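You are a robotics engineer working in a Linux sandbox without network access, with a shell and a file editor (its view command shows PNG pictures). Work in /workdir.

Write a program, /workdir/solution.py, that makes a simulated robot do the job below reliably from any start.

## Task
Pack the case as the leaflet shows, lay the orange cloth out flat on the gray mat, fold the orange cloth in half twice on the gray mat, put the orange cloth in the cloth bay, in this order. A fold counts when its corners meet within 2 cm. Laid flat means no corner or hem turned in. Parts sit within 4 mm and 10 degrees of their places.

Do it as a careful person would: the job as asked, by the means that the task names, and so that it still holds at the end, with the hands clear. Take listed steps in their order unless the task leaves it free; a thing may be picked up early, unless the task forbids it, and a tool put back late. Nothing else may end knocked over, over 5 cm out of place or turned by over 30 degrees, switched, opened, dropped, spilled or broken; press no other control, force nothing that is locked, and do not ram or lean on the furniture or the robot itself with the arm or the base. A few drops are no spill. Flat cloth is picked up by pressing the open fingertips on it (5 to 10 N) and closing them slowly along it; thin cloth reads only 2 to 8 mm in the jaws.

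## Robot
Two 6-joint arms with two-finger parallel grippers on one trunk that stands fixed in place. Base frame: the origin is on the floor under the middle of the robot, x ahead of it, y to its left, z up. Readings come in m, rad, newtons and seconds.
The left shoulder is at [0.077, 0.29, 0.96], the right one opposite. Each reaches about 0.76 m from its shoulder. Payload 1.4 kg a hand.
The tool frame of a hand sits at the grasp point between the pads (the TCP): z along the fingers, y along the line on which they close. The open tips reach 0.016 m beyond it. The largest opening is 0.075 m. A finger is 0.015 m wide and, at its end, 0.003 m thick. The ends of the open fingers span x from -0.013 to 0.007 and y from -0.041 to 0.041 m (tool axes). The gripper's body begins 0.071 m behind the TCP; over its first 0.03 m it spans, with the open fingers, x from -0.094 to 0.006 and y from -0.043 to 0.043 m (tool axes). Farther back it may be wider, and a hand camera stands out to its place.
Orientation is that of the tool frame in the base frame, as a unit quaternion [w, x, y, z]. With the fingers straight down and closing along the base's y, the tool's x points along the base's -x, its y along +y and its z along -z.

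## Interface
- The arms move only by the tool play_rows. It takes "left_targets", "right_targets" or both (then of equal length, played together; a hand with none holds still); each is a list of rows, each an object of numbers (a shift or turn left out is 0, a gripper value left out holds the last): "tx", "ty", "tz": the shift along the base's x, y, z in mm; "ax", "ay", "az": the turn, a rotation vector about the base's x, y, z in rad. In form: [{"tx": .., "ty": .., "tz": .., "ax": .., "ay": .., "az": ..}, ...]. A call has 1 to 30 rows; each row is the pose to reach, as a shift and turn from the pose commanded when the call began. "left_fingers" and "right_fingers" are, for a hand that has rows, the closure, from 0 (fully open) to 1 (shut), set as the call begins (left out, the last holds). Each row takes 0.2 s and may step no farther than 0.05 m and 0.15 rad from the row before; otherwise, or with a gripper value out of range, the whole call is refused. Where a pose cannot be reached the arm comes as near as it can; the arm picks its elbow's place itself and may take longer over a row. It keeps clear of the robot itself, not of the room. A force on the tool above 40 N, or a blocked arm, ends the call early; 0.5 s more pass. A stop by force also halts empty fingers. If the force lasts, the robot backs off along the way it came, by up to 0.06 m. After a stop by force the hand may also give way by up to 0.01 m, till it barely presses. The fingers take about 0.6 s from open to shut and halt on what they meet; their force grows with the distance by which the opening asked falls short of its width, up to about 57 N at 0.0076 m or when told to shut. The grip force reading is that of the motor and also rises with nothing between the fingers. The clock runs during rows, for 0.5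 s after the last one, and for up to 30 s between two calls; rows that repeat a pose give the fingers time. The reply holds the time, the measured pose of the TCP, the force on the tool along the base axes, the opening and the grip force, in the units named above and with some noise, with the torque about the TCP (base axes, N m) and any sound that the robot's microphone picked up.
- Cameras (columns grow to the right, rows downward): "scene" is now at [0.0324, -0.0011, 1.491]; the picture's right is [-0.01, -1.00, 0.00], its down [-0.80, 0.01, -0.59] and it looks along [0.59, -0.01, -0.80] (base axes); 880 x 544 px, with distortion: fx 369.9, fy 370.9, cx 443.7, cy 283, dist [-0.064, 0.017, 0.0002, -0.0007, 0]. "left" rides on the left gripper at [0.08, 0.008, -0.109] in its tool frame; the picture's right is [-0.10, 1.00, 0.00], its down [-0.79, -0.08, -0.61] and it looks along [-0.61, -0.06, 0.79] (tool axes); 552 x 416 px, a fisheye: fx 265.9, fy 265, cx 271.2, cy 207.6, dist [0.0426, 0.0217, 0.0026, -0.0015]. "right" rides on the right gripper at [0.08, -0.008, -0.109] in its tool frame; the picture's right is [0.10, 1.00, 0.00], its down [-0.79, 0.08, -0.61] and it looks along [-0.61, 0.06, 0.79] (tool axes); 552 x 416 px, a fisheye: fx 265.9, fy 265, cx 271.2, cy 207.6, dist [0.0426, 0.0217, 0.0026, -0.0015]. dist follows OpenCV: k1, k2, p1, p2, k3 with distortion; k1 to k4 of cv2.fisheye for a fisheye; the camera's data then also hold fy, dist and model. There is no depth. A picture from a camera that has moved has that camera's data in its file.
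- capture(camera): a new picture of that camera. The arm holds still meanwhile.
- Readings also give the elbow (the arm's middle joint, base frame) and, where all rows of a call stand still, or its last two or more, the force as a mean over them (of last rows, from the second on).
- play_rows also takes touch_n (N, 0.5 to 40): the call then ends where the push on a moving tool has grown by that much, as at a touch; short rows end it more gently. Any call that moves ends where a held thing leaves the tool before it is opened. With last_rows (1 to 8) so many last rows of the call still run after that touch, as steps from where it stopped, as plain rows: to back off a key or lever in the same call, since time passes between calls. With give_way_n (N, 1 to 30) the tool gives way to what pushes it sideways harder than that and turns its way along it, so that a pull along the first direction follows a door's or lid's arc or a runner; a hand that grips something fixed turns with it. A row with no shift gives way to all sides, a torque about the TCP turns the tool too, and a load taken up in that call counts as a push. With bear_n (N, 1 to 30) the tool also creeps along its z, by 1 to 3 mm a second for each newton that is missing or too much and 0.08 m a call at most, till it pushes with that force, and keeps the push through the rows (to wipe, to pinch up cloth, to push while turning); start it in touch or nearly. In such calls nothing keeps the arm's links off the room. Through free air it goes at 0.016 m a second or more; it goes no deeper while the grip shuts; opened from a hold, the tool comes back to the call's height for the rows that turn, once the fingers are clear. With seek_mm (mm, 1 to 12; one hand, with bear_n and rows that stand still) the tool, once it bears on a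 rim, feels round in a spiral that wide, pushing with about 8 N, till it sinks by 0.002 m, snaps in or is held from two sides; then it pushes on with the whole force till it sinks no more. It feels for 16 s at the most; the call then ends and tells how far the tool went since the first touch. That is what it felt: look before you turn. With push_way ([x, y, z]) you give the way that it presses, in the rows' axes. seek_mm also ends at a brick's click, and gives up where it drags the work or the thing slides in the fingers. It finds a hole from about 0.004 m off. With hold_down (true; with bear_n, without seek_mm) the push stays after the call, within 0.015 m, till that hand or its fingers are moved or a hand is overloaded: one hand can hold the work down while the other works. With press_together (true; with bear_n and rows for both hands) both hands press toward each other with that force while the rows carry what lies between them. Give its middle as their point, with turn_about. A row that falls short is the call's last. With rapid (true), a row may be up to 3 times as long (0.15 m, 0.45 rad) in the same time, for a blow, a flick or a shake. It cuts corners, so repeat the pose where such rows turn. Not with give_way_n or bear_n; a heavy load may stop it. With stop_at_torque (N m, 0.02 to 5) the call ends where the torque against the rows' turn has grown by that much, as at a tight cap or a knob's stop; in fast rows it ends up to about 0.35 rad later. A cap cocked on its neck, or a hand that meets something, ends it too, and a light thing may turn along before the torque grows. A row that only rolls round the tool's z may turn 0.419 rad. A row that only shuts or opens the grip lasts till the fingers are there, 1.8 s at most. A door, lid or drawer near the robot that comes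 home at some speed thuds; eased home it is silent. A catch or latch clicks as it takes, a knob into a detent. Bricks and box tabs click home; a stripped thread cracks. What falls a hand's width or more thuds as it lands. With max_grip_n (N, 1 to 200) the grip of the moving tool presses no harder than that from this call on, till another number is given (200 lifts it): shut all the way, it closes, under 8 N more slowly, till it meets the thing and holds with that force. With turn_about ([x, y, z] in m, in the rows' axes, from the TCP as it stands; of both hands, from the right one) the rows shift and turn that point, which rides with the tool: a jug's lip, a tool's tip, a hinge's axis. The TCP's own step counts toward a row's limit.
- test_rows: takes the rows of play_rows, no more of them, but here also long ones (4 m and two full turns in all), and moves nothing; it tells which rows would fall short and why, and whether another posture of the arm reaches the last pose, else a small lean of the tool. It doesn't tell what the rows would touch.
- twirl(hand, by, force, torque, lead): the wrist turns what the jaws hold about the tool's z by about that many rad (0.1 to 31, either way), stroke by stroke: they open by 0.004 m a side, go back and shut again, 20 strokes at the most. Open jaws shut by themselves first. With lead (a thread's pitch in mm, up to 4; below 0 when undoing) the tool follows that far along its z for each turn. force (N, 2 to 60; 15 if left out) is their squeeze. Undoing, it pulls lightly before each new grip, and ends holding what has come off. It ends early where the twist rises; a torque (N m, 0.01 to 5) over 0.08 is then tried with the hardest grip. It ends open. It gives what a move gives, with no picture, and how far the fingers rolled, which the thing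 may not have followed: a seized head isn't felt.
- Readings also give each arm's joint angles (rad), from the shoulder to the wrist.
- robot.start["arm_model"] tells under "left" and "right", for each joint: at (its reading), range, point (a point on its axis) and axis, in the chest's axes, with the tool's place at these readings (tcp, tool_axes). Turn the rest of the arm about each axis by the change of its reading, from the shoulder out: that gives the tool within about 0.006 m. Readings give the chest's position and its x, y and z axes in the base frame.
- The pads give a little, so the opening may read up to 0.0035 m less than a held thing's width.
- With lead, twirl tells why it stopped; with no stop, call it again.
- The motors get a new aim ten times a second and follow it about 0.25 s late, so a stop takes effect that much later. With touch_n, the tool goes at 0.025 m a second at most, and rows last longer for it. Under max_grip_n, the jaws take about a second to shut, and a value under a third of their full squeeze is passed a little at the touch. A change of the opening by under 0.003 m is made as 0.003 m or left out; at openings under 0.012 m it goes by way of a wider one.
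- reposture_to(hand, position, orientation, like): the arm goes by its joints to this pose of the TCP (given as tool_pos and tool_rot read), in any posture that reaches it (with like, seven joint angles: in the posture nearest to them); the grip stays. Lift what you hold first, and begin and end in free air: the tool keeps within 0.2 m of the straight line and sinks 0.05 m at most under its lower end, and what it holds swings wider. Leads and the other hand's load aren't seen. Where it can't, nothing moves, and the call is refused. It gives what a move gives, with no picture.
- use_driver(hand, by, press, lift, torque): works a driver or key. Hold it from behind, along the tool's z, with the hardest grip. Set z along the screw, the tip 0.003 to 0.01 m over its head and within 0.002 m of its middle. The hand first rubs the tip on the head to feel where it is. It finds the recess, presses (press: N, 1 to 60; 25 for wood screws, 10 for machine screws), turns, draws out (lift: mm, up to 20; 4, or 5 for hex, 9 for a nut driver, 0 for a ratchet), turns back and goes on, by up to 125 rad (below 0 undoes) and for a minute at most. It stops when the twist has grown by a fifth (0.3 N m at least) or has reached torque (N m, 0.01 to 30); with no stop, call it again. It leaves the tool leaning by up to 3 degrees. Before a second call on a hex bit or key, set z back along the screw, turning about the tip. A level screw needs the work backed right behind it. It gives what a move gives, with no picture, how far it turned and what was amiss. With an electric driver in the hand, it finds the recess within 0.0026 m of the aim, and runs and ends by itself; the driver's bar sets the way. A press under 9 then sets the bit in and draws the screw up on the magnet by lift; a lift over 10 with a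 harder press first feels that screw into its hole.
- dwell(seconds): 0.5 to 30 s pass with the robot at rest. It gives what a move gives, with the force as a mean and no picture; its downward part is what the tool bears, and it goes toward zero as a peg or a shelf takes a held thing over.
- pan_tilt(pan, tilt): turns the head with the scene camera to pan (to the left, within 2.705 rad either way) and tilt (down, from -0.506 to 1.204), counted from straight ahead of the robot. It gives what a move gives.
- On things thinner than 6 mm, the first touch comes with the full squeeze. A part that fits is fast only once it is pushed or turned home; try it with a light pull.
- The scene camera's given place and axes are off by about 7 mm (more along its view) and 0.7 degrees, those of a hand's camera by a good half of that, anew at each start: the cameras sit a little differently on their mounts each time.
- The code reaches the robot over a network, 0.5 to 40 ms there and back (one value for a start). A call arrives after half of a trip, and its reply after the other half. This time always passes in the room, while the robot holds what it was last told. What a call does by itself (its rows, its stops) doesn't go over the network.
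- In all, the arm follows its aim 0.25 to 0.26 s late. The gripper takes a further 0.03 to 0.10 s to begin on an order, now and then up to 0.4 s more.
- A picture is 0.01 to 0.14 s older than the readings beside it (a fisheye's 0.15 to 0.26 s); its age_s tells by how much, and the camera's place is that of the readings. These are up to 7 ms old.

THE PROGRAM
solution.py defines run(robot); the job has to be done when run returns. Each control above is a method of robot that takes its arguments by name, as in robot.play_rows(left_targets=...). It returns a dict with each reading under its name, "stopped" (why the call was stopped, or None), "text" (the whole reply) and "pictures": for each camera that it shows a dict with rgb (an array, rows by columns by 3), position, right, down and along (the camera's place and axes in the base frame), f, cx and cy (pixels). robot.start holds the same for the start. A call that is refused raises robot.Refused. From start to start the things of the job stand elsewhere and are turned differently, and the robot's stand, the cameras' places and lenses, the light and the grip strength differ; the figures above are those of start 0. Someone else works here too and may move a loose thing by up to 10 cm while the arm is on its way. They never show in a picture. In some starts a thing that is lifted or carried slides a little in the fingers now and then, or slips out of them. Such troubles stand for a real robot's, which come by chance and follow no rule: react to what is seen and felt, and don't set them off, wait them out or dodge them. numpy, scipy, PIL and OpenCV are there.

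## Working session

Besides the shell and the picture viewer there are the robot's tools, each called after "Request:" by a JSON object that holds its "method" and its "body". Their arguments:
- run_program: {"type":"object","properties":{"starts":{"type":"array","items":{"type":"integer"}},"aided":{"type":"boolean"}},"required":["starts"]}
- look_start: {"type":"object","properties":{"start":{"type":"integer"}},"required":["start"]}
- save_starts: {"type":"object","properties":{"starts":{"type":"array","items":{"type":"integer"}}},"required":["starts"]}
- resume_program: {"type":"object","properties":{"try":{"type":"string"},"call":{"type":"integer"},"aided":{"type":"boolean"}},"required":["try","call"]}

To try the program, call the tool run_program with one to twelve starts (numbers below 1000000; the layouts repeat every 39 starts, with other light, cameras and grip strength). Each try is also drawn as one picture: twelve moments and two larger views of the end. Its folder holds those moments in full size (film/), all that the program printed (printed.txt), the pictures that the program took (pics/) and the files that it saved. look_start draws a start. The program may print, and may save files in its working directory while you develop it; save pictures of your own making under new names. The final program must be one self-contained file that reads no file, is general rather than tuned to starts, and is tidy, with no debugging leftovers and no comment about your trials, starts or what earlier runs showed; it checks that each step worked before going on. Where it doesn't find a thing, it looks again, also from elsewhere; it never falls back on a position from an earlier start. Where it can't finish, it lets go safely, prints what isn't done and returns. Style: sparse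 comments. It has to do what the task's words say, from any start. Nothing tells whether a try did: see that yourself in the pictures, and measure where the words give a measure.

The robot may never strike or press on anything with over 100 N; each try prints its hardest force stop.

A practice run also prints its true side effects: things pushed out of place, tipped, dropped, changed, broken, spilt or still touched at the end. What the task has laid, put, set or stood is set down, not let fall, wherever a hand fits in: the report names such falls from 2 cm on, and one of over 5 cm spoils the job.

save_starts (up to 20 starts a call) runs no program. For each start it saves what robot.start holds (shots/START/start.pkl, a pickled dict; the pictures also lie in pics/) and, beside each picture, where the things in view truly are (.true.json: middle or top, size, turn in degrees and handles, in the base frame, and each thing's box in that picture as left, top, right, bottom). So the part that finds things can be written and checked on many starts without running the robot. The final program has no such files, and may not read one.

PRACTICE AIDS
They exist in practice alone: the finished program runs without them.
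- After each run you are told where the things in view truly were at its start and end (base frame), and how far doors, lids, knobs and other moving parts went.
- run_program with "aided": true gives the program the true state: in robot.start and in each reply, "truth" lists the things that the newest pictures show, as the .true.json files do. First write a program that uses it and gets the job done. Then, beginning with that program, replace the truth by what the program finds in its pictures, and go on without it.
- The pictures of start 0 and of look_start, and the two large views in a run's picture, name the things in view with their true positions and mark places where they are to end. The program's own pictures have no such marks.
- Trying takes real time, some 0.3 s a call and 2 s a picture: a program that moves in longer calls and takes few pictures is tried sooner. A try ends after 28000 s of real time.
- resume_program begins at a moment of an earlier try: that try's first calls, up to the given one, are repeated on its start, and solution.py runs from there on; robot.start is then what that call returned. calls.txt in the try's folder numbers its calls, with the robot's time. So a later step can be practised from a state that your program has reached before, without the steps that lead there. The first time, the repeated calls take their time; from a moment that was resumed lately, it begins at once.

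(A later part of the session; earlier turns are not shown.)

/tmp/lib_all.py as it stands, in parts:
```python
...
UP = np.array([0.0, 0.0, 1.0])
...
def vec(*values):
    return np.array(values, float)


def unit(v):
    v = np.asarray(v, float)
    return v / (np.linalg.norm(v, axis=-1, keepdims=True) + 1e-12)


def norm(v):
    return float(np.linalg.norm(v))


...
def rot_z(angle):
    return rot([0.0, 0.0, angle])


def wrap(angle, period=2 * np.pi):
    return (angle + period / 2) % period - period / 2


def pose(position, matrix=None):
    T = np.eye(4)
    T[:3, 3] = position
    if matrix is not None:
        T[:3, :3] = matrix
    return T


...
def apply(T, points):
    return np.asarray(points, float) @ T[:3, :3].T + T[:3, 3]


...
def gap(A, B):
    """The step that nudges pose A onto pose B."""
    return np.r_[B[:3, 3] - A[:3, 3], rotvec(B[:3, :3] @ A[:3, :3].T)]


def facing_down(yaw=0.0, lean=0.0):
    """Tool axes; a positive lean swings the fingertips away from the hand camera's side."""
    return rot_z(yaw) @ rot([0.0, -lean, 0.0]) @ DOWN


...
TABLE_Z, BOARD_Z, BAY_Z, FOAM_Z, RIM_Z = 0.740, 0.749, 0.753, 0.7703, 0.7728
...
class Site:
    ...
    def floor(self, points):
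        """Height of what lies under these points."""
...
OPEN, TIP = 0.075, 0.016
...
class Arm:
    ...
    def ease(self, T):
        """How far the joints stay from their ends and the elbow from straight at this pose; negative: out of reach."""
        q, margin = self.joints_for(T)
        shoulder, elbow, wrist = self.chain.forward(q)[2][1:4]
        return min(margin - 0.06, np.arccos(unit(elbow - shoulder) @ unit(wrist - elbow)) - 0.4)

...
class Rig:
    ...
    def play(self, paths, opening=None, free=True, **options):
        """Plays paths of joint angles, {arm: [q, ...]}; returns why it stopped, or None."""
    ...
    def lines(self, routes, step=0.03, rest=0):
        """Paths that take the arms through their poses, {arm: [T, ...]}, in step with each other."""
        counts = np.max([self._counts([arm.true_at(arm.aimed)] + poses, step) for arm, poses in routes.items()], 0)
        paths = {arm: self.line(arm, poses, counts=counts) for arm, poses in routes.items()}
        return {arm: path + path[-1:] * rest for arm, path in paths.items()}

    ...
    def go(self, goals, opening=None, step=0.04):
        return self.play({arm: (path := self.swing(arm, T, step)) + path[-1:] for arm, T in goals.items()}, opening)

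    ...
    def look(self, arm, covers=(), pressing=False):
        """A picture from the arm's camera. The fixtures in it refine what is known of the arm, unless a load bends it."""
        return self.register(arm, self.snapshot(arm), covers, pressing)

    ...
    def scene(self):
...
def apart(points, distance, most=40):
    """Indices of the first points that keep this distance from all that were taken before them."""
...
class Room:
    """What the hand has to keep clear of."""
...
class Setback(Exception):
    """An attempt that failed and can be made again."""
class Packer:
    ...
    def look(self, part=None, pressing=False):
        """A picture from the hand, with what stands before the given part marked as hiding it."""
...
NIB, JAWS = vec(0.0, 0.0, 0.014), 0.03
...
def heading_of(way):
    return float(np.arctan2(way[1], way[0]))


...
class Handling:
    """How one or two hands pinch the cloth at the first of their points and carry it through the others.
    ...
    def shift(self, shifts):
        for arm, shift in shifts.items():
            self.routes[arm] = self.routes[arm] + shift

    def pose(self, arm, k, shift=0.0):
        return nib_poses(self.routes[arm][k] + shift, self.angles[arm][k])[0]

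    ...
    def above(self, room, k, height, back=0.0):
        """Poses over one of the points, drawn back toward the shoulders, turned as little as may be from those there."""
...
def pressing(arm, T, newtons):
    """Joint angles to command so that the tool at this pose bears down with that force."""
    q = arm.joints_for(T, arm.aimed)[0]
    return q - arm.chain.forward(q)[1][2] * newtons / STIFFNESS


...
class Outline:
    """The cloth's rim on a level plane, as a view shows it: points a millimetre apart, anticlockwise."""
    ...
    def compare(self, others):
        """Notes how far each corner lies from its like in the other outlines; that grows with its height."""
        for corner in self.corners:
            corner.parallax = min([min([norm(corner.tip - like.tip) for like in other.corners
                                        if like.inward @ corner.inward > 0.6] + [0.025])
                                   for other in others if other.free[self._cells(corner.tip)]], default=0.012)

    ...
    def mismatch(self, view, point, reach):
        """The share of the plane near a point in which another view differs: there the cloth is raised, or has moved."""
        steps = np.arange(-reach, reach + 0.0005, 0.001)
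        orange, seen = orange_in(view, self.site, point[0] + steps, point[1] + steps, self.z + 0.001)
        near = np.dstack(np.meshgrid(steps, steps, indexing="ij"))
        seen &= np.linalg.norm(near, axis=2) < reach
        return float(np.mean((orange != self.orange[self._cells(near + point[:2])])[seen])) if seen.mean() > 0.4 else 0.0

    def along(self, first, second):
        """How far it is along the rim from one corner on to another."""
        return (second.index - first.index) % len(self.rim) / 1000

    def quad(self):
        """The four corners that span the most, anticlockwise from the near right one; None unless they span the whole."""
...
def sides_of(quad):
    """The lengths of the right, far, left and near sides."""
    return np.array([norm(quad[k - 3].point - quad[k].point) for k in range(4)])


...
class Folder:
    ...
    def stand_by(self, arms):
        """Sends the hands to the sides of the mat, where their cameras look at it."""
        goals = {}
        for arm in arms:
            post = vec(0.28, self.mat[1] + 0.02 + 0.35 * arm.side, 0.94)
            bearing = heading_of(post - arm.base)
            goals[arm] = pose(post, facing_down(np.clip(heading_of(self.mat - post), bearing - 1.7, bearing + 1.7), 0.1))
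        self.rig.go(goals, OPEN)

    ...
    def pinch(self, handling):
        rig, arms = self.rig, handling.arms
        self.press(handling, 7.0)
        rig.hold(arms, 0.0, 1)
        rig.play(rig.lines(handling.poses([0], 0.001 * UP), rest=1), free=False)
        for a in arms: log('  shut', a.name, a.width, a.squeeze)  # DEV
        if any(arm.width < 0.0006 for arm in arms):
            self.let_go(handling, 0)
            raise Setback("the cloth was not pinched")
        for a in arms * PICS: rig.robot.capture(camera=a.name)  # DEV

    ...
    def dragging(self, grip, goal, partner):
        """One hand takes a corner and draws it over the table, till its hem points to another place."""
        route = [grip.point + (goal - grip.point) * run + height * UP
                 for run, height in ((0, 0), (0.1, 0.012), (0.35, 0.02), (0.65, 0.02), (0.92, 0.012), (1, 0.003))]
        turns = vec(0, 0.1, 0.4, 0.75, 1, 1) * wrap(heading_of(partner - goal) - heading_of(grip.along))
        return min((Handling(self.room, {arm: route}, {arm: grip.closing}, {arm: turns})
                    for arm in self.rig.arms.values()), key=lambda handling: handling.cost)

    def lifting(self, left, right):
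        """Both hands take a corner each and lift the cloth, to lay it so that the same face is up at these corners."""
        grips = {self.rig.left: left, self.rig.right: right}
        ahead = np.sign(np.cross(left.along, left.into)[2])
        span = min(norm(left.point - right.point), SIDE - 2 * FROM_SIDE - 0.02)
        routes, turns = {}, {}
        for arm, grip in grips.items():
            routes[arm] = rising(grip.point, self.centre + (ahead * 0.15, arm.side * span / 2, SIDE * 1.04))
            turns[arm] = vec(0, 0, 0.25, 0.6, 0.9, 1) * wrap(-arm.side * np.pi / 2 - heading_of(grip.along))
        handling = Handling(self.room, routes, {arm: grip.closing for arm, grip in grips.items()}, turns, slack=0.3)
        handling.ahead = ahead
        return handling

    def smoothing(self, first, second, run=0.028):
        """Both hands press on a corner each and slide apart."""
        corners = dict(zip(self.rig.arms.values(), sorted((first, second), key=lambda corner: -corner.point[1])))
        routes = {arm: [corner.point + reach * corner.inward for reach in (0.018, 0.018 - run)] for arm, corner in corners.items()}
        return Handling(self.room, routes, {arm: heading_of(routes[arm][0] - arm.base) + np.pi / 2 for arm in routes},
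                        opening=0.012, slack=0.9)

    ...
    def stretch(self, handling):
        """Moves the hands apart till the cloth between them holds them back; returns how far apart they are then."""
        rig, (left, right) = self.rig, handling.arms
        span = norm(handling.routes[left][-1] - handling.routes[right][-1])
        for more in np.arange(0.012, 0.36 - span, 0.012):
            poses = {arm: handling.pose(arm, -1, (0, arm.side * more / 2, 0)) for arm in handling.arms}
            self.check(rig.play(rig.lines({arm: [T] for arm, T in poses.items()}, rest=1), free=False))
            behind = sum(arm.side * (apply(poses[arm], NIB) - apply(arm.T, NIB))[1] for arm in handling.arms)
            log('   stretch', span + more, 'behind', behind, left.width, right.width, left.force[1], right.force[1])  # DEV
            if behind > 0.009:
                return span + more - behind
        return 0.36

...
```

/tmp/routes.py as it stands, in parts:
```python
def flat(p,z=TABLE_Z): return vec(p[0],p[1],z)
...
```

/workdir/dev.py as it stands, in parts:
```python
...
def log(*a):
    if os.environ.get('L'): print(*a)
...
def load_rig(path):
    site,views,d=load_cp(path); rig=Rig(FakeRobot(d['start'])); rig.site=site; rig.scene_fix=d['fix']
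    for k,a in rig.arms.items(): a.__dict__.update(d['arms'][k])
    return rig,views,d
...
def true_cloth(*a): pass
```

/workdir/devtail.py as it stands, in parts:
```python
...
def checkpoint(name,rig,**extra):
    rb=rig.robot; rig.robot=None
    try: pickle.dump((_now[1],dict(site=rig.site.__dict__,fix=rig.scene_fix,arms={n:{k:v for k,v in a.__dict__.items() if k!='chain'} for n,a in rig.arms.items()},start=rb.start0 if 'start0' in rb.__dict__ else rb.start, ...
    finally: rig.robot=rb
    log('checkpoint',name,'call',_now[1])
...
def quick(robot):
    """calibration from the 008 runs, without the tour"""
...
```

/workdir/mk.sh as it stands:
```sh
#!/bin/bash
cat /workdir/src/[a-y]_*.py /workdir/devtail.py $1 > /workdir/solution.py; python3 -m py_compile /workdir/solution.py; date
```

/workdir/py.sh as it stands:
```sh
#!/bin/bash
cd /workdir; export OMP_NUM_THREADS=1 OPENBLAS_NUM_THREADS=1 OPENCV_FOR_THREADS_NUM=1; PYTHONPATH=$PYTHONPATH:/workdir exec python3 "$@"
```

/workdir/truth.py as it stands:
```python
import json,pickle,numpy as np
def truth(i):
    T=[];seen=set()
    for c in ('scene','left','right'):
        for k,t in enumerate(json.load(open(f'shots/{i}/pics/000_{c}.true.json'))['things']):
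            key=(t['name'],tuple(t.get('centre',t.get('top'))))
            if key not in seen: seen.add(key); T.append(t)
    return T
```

```bash
cd /workdir && cat > src/j_cloth.py <<'E'


SIDE, FROM_HEM, FROM_SIDE, EMPTY = 0.265, 0.023, 0.012, 0.0006


def curve(start, end, height, shape):
    """Points from the start to the end, by rows of the share of the way and the share of the height."""
    runs, heights = np.array(shape, float).T
    return start + np.outer(runs, end - start) + np.outer(heights * height, UP)


RISING = ((0, 0), (0, 0.12), (0.1, 0.4), (0.3, 0.7), (0.6, 0.95), (1, 1))
TRAILING = ((0, 1.04), (0.1, 0.93), (0.29, 0.7), (0.5, 0.45), (0.73, 0.22), (0.93, 0.1), (1.03, 0.07), (1, 0))
DRAGGING = ((0, 0), (0.1, 0.6), (0.35, 1), (0.65, 1), (1.03, 0.8), (1, 0))
TURNING = ((0, 0), (0.08, 0.25), (0.24, 0.62), (0.42, 0.94), (0.58, 1), (0.74, 0.72), (0.9, 0.3), (1, 0))


class Grip:
    """Where to pinch a corner so that the ridge in the fingers runs along its hem to the next corner, or the last."""

    def __init__(self, corner, onward):
        self.along = unit(corner.inward + (1 if onward else -1) * np.cross(corner.inward, UP))
        self.into = unit(corner.inward - (1 if onward else -1) * np.cross(corner.inward, UP))
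        self.point = corner.point + FROM_HEM * self.into + FROM_SIDE * self.along


class Hands:
    """Both hands' ways with the cloth."""

    def __init__(self, rig, bodies):
        guard = np.mgrid[0.176:0.177, -0.44:0.441:0.011, TABLE_Z:0.87:0.012].reshape(3, -1).T
        self.rig, self.site, self.room = rig, rig.site, Room(rig.site, [guard, *bodies])
        self.arms = (rig.left, rig.right)
        self.mat = rig.site.poses["mat"][:3, 3] + TABLE_Z * UP
        self.outline, self.wary = None, True

    def stand_by(self, arms):
        """Sends the hands to the sides of the mat, where their cameras look at it."""
        goals = {}
        for arm in arms:
            post = vec(0.27, self.mat[1] + 0.02 + 0.34 * arm.side, 0.975)
            bearing = heading_of(post - arm.base)
            yaw = np.clip(heading_of(self.mat - post), bearing - 1.7, bearing + 1.7)
            poses = [pose(post, facing_down(yaw, lean)) for lean in (0.55, 0.48, 0.4, 0.3, 0.1)]
            goals[arm] = next((T for T in poses if arm.ease(T) > 0.02), poses[-1])
        self.rig.go(goals, OPEN)

    def survey(self, sides=False):
        self.outline = Outline(self.rig.scene(), self.site)
        self.truth = true_cloth(self.rig)  # DEV
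        if sides:
            self.outline.compare([Outline(self.rig.look(arm), self.site) for arm in self.arms])
        log('area %.3f' % (self.outline.area / SIDE ** 2), ' '.join('%s(%d,%d a%d f%.1f p%d)' % ('x' if self.truth is None or self.truth[0] is None or (d := np.linalg.norm((self.truth[0] - c.point)[:, :2], axis=1)).min() > 0.01 else d.argmin(), *(c.point - self.mat)[:2] * 1000, np.degrees(c.angle), c.flaw, c.parallax * 1000) for c in self.outline.corners), (sides_of(q) * 1000).astype(int) if (q := self.outline.quad()) else '')  # DEV
        return self.outline

    @staticmethod
    def check(stopped):
        if stopped:
            raise Setback(stopped)

    def bear(self, handling, k, steps, opening=None):
        """Presses down near one of the points, by steps of a shift for each hand and a force."""
        self.rig.play({arm: [pressing(arm, handling.pose(arm, k, shifts.get(arm, 0) - 0.002 * UP), newtons)
                             for shifts, newtons in steps] for arm in handling.arms}, opening, free=False)

    def press(self, handling, newtons):
        """Comes down on the first points, unless the cloth no longer lies there as it was seen."""
        rig, arms = self.rig, handling.arms
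        if not np.isfinite(handling.cost):
            raise Setback("the cloth is out of reach")
        log('press', [(a.name, ((handling.routes[a][0] - self.mat) * 1000).astype(int)[:2].tolist(), handling.angles[a][0].round(2).tolist(), handling.angles[a][-1].round(2).tolist()) for a in arms], 'cost', handling.cost)  # DEV
        self.check(rig.go(handling.above(self.room, 0, 0.17, 0.06), handling.opening))
        self.check(rig.play(rig.lines({arm: [T] for arm, T in handling.above(self.room, 0, 0.09).items()}, 0.03, 1)))
        change = max(self.outline.mismatch(rig.look(arm), handling.routes[arm][0], 0.05) for arm in arms)
        log('  change', change)  # DEV
        self.wary = not (self.wary and change > (0.14 if self.outline.quad() else 0.32) and self.outline.area > 0)
        if not self.wary and not self.recheck:
            pass
        self.check(rig.play(rig.lines({arm: [handling.pose(arm, 0, height * UP) for height in (0.03, 0.012, 0.005)]
                                       for arm in arms}, 0.03, 1)))
        self.bear(handling, 0, [({}, newtons * share) for share in (0, 0.5, 1, 1)])
        for a in arms: log('  pressed', a.name, 'miss', (gap(handling.pose(a, 0), a.T) * 1000).round(1)[:3], 'F', a.force)  # DEV
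        for a in arms * PICS: rig.robot.capture(camera=a.name)  # DEV

    def shut(self, handling, k=0, inward=None, newtons=7.0):
        """Closes the pressing fingers; given the way inward, the outer ones alone move and plough up all the layers."""
        steps = 1 if inward is None else int(np.ceil(handling.opening / 0.011))
        shifts = {arm: way * handling.opening / 2 for arm, way in (inward or {}).items()}
        for share in np.arange(1, steps + 1) / steps:
            self.bear(handling, k, [({arm: shift * share for arm, shift in shifts.items()}, newtons)],
                      handling.opening * (1 - share))
        handling.shift(shifts)

    def pinch(self, handling, inward=None):
        self.press(handling, 7.0)
        self.shut(handling, 0, inward)
        self.rig.play(self.rig.lines(handling.poses([0], 0.001 * UP), rest=1), free=False)
        for a in handling.arms: log('  shut', a.name, a.width, a.squeeze)  # DEV
        for a in handling.arms * PICS: self.rig.robot.capture(camera=a.name)  # DEV
        if any(arm.width < EMPTY for arm in handling.arms):
            self.open_out(handling, 0, {arm: -way for arm, way in (inward or {}).items()})
            self.withdraw(handling, 0)
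            raise Setback("the cloth was not pinched")

    def carry(self, handling, first=1, step=0.025):
        """Follows the routes to their ends; after a stop, from the next point on."""
        for _ in range(3):
            stopped = self.rig.play(self.rig.lines(handling.poses(range(first, handling.count)), step, 1))
            for a in handling.arms: log('  carried', a.name, a.width, a.squeeze, 'miss', (gap(handling.pose(a, -1), a.T) * 1000).round(1)[:3], 'F', a.force)  # DEV
            if not stopped:
                return
            first = min(handling.count - 1, max(first, 1 + int(np.argmin(
                sum(np.linalg.norm(route - arm.at, axis=1) for arm, route in handling.routes.items())))))
        raise Setback(stopped)

    def open_out(self, handling, k, outward, newtons=3.0):
        """Bears down and opens so that the outer fingers alone move, which draws the ridges flat."""
        handling.shift({arm: (self.site.floor(route[k]) - route[k][2]) * UP for arm, route in handling.routes.items()})
        self.bear(handling, k, [({}, 0), ({}, newtons)])
        for a in handling.arms * PICS: self.rig.robot.capture(camera=a.name)  # DEV
        shifts = {arm: way * handling.opening / 2 for arm, way in outward.items()}
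        for share in (0.5, 1):
            self.bear(handling, k, [({arm: shift * share for arm, shift in shifts.items()}, newtons)], handling.opening * share)
        handling.shift(shifts)
        for a in handling.arms * PICS: self.rig.robot.capture(camera=a.name)  # DEV

    def slide(self, handling, k, shifts, newtons=3.0):
        count = int(np.ceil(max(map(norm, shifts.values())) / 0.006))
        self.bear(handling, k, [({arm: shift * share for arm, shift in shifts.items()}, newtons)
                                for share in np.r_[np.linspace(0, 1, count + 1), 1]])
        for a in handling.arms: log('  slid', a.name, ((apply(a.T, NIB) - handling.routes[a][k]) * 1000).round(), (shifts[a] * 1000).round(), a.force)  # DEV
        handling.shift({arm: 0.7 * shift for arm, shift in shifts.items()})

    def withdraw(self, handling, k=-1):
        rig, arms = self.rig, handling.arms
        near, far = handling.above(self.room, k, 0.09), handling.above(self.room, k, 0.17, 0.06)
        rig.play(rig.lines({arm: [handling.pose(arm, k, 0.03 * UP), near[arm], far[arm]] for arm in arms}))
        self.stand_by(arms)


class Spreader:
    """Lays the cloth out flat on the mat."""

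    def __init__(self, hands):
        self.hands, self.rig, self.room = hands, hands.rig, hands.room
        self.centre = np.clip(vec(0.385, 0.065, TABLE_Z), hands.mat - (0.04, 0.055, 0), hands.mat + (0.025, 0.055, 0))

    def dragging(self, grip, goal, partner):
        """One hand takes a corner and draws it over the table, till its hem points to another place."""
        turns = vec(0, 0.1, 0.4, 0.75, 1, 1) * wrap(heading_of(partner - goal) - heading_of(grip.along))
        route = curve(grip.point, goal + 0.003 * UP, 0.022, DRAGGING)
        handling = min((Handling(self.room, {arm: route}, {arm: heading_of(grip.into)}, {arm: turns})
                        for arm in self.hands.arms), key=lambda handling: handling.cost)
        handling.outward = -rot_z(turns[-1]) @ grip.into
        return handling

    def drag(self, handling):
        self.hands.pinch(handling)
        self.hands.carry(handling)
        self.hands.open_out(handling, -1, {handling.arms[0]: handling.outward})
        self.hands.withdraw(handling)

    def lifting(self, left, right):
        """Both hands take a corner each and lift the cloth, to lay it so that the same face is up at these corners."""
        grips = dict(zip(self.hands.arms, (left, right)))
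        ahead = vec(np.sign(np.cross(left.along, left.into)[2]), 0, 0)
        span = min(norm(left.point - right.point), SIDE - 2 * FROM_SIDE - 0.02)
        routes, turns = {}, {}
        for arm, grip in grips.items():
            routes[arm] = curve(grip.point, self.centre + 0.15 * ahead + (0, arm.side * span / 2, 0), SIDE * 1.04, RISING)
            turns[arm] = vec(0, 0, 0.25, 0.6, 0.9, 1) * wrap(-arm.side * np.pi / 2 - heading_of(grip.along))
        handling = Handling(self.room, routes, {arm: heading_of(grip.into) for arm, grip in grips.items()}, turns, slack=0.3)
        handling.ahead = ahead
        return handling

    def stretch(self, handling):
        """Moves the hands apart till the cloth between them holds them back; returns how far apart they are then."""
        rig, (left, right) = self.rig, handling.arms
        span = norm(handling.routes[left][-1] - handling.routes[right][-1])
        for more in np.arange(0.012, 0.36 - span, 0.012):
            poses = {arm: handling.pose(arm, -1, (0, arm.side * more / 2, 0)) for arm in handling.arms}
            stopped = rig.play(rig.lines({arm: [T] for arm, T in poses.items()}, rest=1), free=False)
            behind = sum(arm.side * (apply(poses[arm], NIB) - apply(arm.T, NIB))[1] for arm in handling.arms)
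            if stopped or behind > 0.009 or min(left.width, right.width) < EMPTY:
                log('   stretch', span + more, 'behind', behind, left.width, right.width)  # DEV
                return span + more - behind
        return 0.36

    def lay(self, lift):
        hands, arms = self.hands, lift.arms
        hands.pinch(lift)
        hands.carry(lift, step=0.03)
        span = self.stretch(lift)
        for _ in range(PICS): self.rig.scene(); true_cloth(self.rig, 'hanging')  # DEV
        beside = {arm: self.centre + (0, arm.side * (span / 2 - 0.001), 0.003) for arm in arms}
        routes = {arm: curve(beside[arm] + 0.15 * lift.ahead, beside[arm] - 0.103 * lift.ahead, SIDE - 0.01, TRAILING) for arm in arms}
        rest = {arm: np.full(8, lift.angles[arm][0][0] + lift.turns[arm][-1] - lift.angles[arm][-1][0]) for arm in arms}
        down = Handling(self.room, routes, turns=rest, held={arm: lift.angles[arm][-1] for arm in arms},
                        slides={arm: -0.022 * lift.ahead for arm in arms})
        log('down', down.cost, [down.angles[a][-1].round(2).tolist() for a in down.arms])  # DEV
        hands.carry(down, 0)
        for _ in range(PICS): self.rig.scene(); true_cloth(self.rig, 'landed')  # DEV
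        hands.open_out(down, -1, {arm: -lift.ahead for arm in arms})
        hands.slide(down, -1, {arm: -0.008 * lift.ahead + (0, 0.008 * arm.side, 0) for arm in arms})
        hands.withdraw(down)

    def smoothing(self, first, second):
        """Both hands press on a corner each and slide apart."""
        corners = dict(zip(self.hands.arms, sorted((first, second), key=lambda corner: -corner.point[1])))
        points = {arm: corner.point + 0.018 * corner.inward for arm, corner in corners.items()}
        return Handling(self.room, {arm: [point] for arm, point in points.items()},
                        {arm: heading_of(point - arm.base) + np.pi / 2 for arm, point in points.items()},
                        slides={arm: -0.028 * corner.inward for arm, corner in corners.items()}, opening=0.012, slack=0.9)

    def smooth(self, handling):
        self.hands.press(handling, 3.0)
        self.hands.slide(handling, 0, handling.slides)
        self.hands.withdraw(handling)

    @staticmethod
    def pairs(outline):
        """Pairs of corners that may be the ends of one hem, the likeliest first, each with its doubt."""
        ranked = [(first.doubt + second.doubt + abs(outline.along(first, second) - 0.25) / 0.05, first, second)
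                  for first, second in itertools.permutations(outline.corners, 2)
                  if 0.07 < norm(first.point - second.point) < 1.45 * SIDE]
        return sorted(ranked, key=lambda pair: pair[0])

    def rearrange(self, outline):
        """Lifts and lays the cloth by its likeliest hem, or first draws that hem within reach of both hands."""
        best = (np.inf, None)
        pairs = self.pairs(outline)[:3]
        log('pairs', [(round(float(d), 1), outline.corners.index(a), outline.corners.index(b)) for d, a, b in pairs])  # DEV
        for doubt, first, second in pairs:
            if doubt + 0.3 >= best[0]:
                break
            grips = Grip(first, True), Grip(second, False)
            for lift in (self.lifting(*grips), self.lifting(*grips[::-1])):
                best = min(best, (doubt + 0.3 * lift.cost, self.lay, lift), key=lambda option: option[0])
                log('  lift', lift.cost)  # DEV
            if best[0] > doubt + 1.5 and outline.area < 0.6 * SIDE ** 2:
                right, left = sorted(grips, key=lambda grip: grip.point[1])
                goal = vec(np.clip(right.point[0], 0.3, 0.43), max(min(left.point[1] - 0.22, 0.0), self.hands.mat[1] - 0.16), TABLE_Z)
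                if norm(goal - right.point) > 0.05:
                    drag = self.dragging(right, goal, left.point)
                    best = min(best, (doubt + 1.5 + 0.1 * drag.cost, self.drag, drag), key=lambda option: option[0])
        if best[1] is None:
            raise Setback("no corner of the cloth is in reach")
        log('DO', best[1].__name__, best[0])  # DEV
        best[1](best[2])
E
python3 - <<'E'
p='/workdir/src/j_cloth.py'; s=open(p).read()
s=s.replace('''        self.wary = not (self.wary and change > (0.14 if self.outline.quad() else 0.32) and self.outline.area > 0)
        if not self.wary and not self.recheck:
            pass
''','')
open(p,'w').write(s)
E
cat > /tmp/x.py <<'E'
PICS=1
def experiment(robot):
    rig=quick(robot); H=Hands(rig,[]); S=Spreader(H); H.stand_by(H.arms); sm=0; last=0
    for n in range(6):
      try:
        o=H.survey(True); q=o.quad()
        if q and o.area>0.96*SIDE**2 and sides_of(q).min()>0.256: log('FLAT'); checkpoint('flat',rig); return
        if q and o.area>0.8*SIDE**2 and sides_of(q).min()>0.225 and max(c.flaw for c in q)<4 and (sm<2 or (sm<4 and o.area>last+0.0005)):
            k=int(norm(q[0].point-q[2].point)>norm(q[1].point-q[3].point)) if sm==0 else 1-k
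            last=o.area; sm+=1; log('DO smooth'); S.smooth(S.smoothing(q[k],q[k+2]))
        else: sm=0; S.rearrange(o)
        checkpoint('s%d'%n,rig)
      except Setback as e: log('SETBACK',e); H.stand_by(H.arms)
    H.survey(True)
E
./mk.sh /tmp/x.py; cat > /tmp/t1.py <<'E'
from dev import *
os.environ['L']='1'
for s in (0,4,32,19):
    rig,views,d=load_rig('runs/008_start%d/cp_cal.pkl'%s); H=Hands(rig,[]); S=Spreader(H); o=Outline(views[0],rig.site); t=time.time()
    S.lay=S.drag=(lambda h:None); S.rearrange(o); print(s,time.time()-t)
E
./py.sh /tmp/t1.py
```

```text
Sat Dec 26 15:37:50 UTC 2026
pairs [(2.8, 3, 0), (3.0, 1, 3), (4.2, 0, 1)]
  lift 9.703892442312394
  lift inf
  lift inf
  lift inf
DO <lambda> 4.34001909654598
0 0.8813686370849609
pairs [(1.9, 4, 0), (2.1, 2, 4), (2.8, 1, 3)]
  lift 2.8499408152844476
  lift inf
  lift inf
  lift 3.432150447319583
DO <lambda> 2.7185007650628457
4 3.2847743034362793
pairs [(3.2, 0, 1), (4.8, 5, 1), (4.9, 1, 2)]
  lift inf
  lift 1.622380064881538
DO <lambda> 3.7241084105037903
32 0.9699645042419434
pairs [(1.5, 5, 1), (1.6, 1, 3), (1.9, 2, 5)]
  lift 7.293895597822088
  lift 4.891148553022317
  lift inf
  lift inf
  lift 4.600308709941629
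  lift inf
DO <lambda> 2.935961793546094
19 3.039137363433838
```

Request:
{"method": "run_program", "body": {"starts": [0,4,19,33], "aided": true}}

```text
start 0: the program ran to its end; ended at 244 s after 176 calls; force stops 0; side effects: none; picture: runs/030_start0/film.png
truly, at the start (base frame, m): splicing block middle [0.3, -0.381, 0.764], turned 5.0 degrees; leader roll middle [0.418, -0.372, 0.757], turned 75.0 degrees; leader roll middle [0.411, -0.461, 0.753], turned 178.0 degrees; splicing roll middle [0.31, -0.53, 0.748], turned -111.0 degrees; head brush middle [0.58, -0.435, 0.784], turned 35.0 degrees; oil bottle middle [0.572, -0.343, 0.786], turned -160.0 degrees; head cleaner bottle middle [0.491, -0.483, 0.778], turned -9.0 degrees; swab tube middle [0.572, -0.527, 0.779], turned 74.0 degrees; orange cloth middle [0.459, 0.244, 0.753], its own corners [[0.447, 0.353, 0.746], [0.47, 0.293, 0.741], [0.539, 0.15, 0.746], [0.383, 0.254, 0.741]], 29% lying open; gray mat top [0.445, 0.14, 0.74], turned -90.0 degrees; cloth bay top [0.508, -0.182, 0.753], turned -90.0 degrees; case board middle [0.445, -0.26, 0.744], turned -90.0 degrees; tape care case middle [0.445, -0.182, 0.774], turned -90.0 degrees
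truly, at the end (base frame, m): splicing block middle [0.3, -0.381, 0.764], turned 5.0 degrees; leader roll middle [0.418, -0.372, 0.757], turned 75.0 degrees; leader roll middle [0.411, -0.461, 0.753], turned 178.0 degrees; splicing roll middle [0.31, -0.53, 0.748], turned -111.0 degrees; head brush middle [0.58, -0.435, 0.784], turned 35.0 degrees; oil bottle middle [0.572, -0.343, 0.786], turned -160.0 degrees; orange cloth middle [0.395, 0.083, 0.742], its own corners [[0.505, 0.217, 0.741], [0.52, -0.044, 0.741], [0.263, -0.054, 0.741], [0.267, 0.209, 0.741]], 94% lying open; gray mat top [0.445, 0.14, 0.74], turned -90.0 degrees; cloth bay top [0.508, -0.182, 0.753], turned -90.0 degrees; tape care case middle [0.445, -0.182, 0.774], turned -90.0 degrees; case board middle [0.445, -0.26, 0.744], turned -90.0 degrees

start 4: the program ran to its end; ended at 191 s after 146 calls; force stops 0; side effects: none; picture: runs/030_start4/film.png
truly, at the start (base frame, m): splicing block middle [0.289, -0.515, 0.761], turned -138.0 degrees; leader roll middle [0.519, -0.376, 0.757], turned -172.0 degrees; leader roll middle [0.383, -0.537, 0.748], turned 70.0 degrees; splicing roll middle [0.512, -0.541, 0.748], turned -126.0 degrees; head brush middle [0.44, -0.449, 0.784], turned -168.0 degrees; oil bottle middle [0.449, -0.583, 0.777], turned -101.0 degrees; head cleaner bottle middle [0.427, -0.373, 0.787], turned -105.0 degrees; swab tube middle [0.365, -0.408, 0.788], turned 50.0 degrees; orange cloth middle [0.349, 0.141, 0.754], its own corners [[0.34, 0.259, 0.741], [0.364, 0.176, 0.741], [0.417, 0.072, 0.741], [0.421, 0.143, 0.741]], 25% lying open; gray mat top [0.395, 0.09, 0.74], turned -90.0 degrees; cloth bay top [0.458, -0.232, 0.753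], turned -90.0 degrees; case board middle [0.395, -0.31, 0.744], turned -90.0 degrees; tape care case middle [0.395, -0.232, 0.774], turned -90.0 degrees
truly, at the end (base frame, m): splicing block middle [0.289, -0.515, 0.761], turned -138.0 degrees; leader roll middle [0.519, -0.376, 0.757], turned -172.0 degrees; leader roll middle [0.383, -0.537, 0.748], turned 70.0 degrees; splicing roll middle [0.512, -0.541, 0.748], turned -126.0 degrees; oil bottle middle [0.449, -0.583, 0.777], turned -101.0 degrees; head cleaner bottle middle [0.427, -0.373, 0.787], turned -105.0 degrees; swab tube middle [0.365, -0.408, 0.788], turned 50.0 degrees; orange cloth middle [0.374, 0.088, 0.742], its own corners [[0.243, 0.206, 0.741], [0.495, 0.21, 0.741], [0.505, -0.048, 0.741], [0.253, -0.037, 0.741]], 87% lying open; gray mat top [0.395, 0.09, 0.74], turned -90.0 degrees; cloth bay top [0.458, -0.232, 0.753], turned -90.0 degrees; tape care case middle [0.395, -0.232, 0.774], turned -90.0 degrees; case board middle [0.395, -0.31, 0.744], turned -90.0 degrees

start 19: the program ran to its end; ended at 175 s after 138 calls; force stops 0; side effects: none; picture: runs/030_start19/film.png
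truly, at the start (base frame, m): splicing block middle [0.546, -0.522, 0.755], turned 172.0 degrees; leader roll middle [0.312, -0.448, 0.756], turned 87.0 degrees; leader roll middle [0.297, -0.342, 0.757], turned -153.0 degrees; splicing roll middle [0.529, -0.344, 0.757], turned -16.0 degrees; head brush middle [0.518, -0.414, 0.784], turned 116.0 degrees; oil bottle middle [0.413, -0.331, 0.786], turned -119.0 degrees; head cleaner bottle middle [0.595, -0.348, 0.787], turned 126.0 degrees; swab tube middle [0.435, -0.509, 0.779], turned -155.0 degrees; orange cloth middle [0.396, 0.195, 0.754], its own corners [[0.374, 0.287, 0.741], [0.415, 0.22, 0.741], [0.476, 0.126, 0.741], [0.303, 0.143, 0.741]], 29% lying open; gray mat top [0.445, 0.14, 0.74], turned -90.0 degrees; cloth bay top [0.508, -0.182, 0.753], turned -90.0 degrees; case board middle [0.445, -0.26, 0.744], turned -90.0 degrees; tape care case middle [0.445, -0.182, 0.774], turned -90.0 degrees
truly, at the end (base frame, m): leader roll middle [0.312, -0.448, 0.756], turned 87.0 degrees; leader roll middle [0.297, -0.342, 0.757], turned -153.0 degrees; splicing roll middle [0.529, -0.344, 0.757], turned -16.0 degrees; head brush middle [0.518, -0.414, 0.784], turned 116.0 degrees; oil bottle middle [0.413, -0.331, 0.786], turned -119.0 degrees; head cleaner bottle middle [0.595, -0.348, 0.787], turned 126.0 degrees; swab tube middle [0.435, -0.509, 0.779], turned -155.0 degrees; orange cloth middle [0.454, 0.095, 0.742], its own corners [[0.591, 0.225, 0.741], [0.569, -0.041, 0.741], [0.354, -0.033, 0.741], [0.374, 0.227, 0.741]], 86% lying open; gray mat top [0.445, 0.14, 0.74], turned -90.0 degrees; cloth bay top [0.508, -0.182, 0.753], turned -90.0 degrees; tape care case middle [0.445, -0.182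, 0.774], turned -90.0 degrees; case board middle [0.445, -0.26, 0.744], turned -90.0 degrees

start 33: the program ran to its end; ended at 258 s after 194 calls; force stops 0; side effects: none; picture: runs/030_start33/film.png
truly, at the start (base frame, m): splicing block middle [0.289, -0.465, 0.751], turned -8.0 degrees; leader roll middle [0.307, -0.332, 0.757], turned -90.0 degrees; leader roll middle [0.227, -0.332, 0.757], turned -90.0 degrees; splicing roll middle [0.277, -0.525, 0.748], turned 130.0 degrees; head brush middle [0.337, -0.501, 0.775], turned -47.0 degrees; oil bottle middle [0.334, -0.406, 0.786], turned 78.0 degrees; head cleaner bottle middle [0.459, -0.37, 0.787], turned 124.0 degrees; swab tube middle [0.478, -0.501, 0.779], turned -132.0 degrees; orange cloth middle [0.319, 0.226, 0.754], its own corners [[0.321, 0.34, 0.741], [0.332, 0.266, 0.741], [0.402, 0.136, 0.741], [0.24, 0.218, 0.741]], 30% lying open; gray mat top [0.345, 0.14, 0.74], turned -90.0 degrees; cloth bay top [0.408, -0.182, 0.753], turned -90.0 degrees; case board middle [0.345, -0.26, 0.744], turned -90.0 degrees; tape care case middle [0.345, -0.182, 0.774], turned -90.0 degrees; case leaflet middle [0.664, 0.015, 0.873], turned -89.0 degrees; blue t-shirt middle [0.635, -0.446, 0.775], its own corners (two of the hem, then the upper outer ends) [[0.63, -0.527, 0.742], [0.612, -0.451, 0.741], [0.733, -0.43, 0.741], [0.562, -0.507, 0.743]], the middle of its top edge [0.688, -0.354, 0.742], 17% lying open
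truly, at the end (base frame, m): splicing block middle [0.289, -0.465, 0.751], turned -8.0 degrees; leader roll middle [0.307, -0.332, 0.757], turned -90.0 degrees; leader roll middle [0.227, -0.332, 0.757], turned -90.0 degrees; splicing roll middle [0.277, -0.525, 0.748], turned 130.0 degrees; head brush middle [0.337, -0.501, 0.775], turned -47.0 degrees; oil bottle middle [0.334, -0.406, 0.786], turned 78.0 degrees; orange cloth middle [0.405, 0.104, 0.743], its own corners [[0.461, 0.215, 0.741], [0.52, -0.037, 0.741], [0.301, -0.017, 0.741], [0.306, 0.24, 0.756]], 77% lying open; gray mat top [0.345, 0.14, 0.74], turned -90.0 degrees; cloth bay top [0.408, -0.182, 0.753], turned -90.0 degrees; tape care case middle [0.345, -0.182, 0.774], turned -90.0 degrees; case board middle [0.345, -0.26, 0.744], turned -90.0 degrees
```

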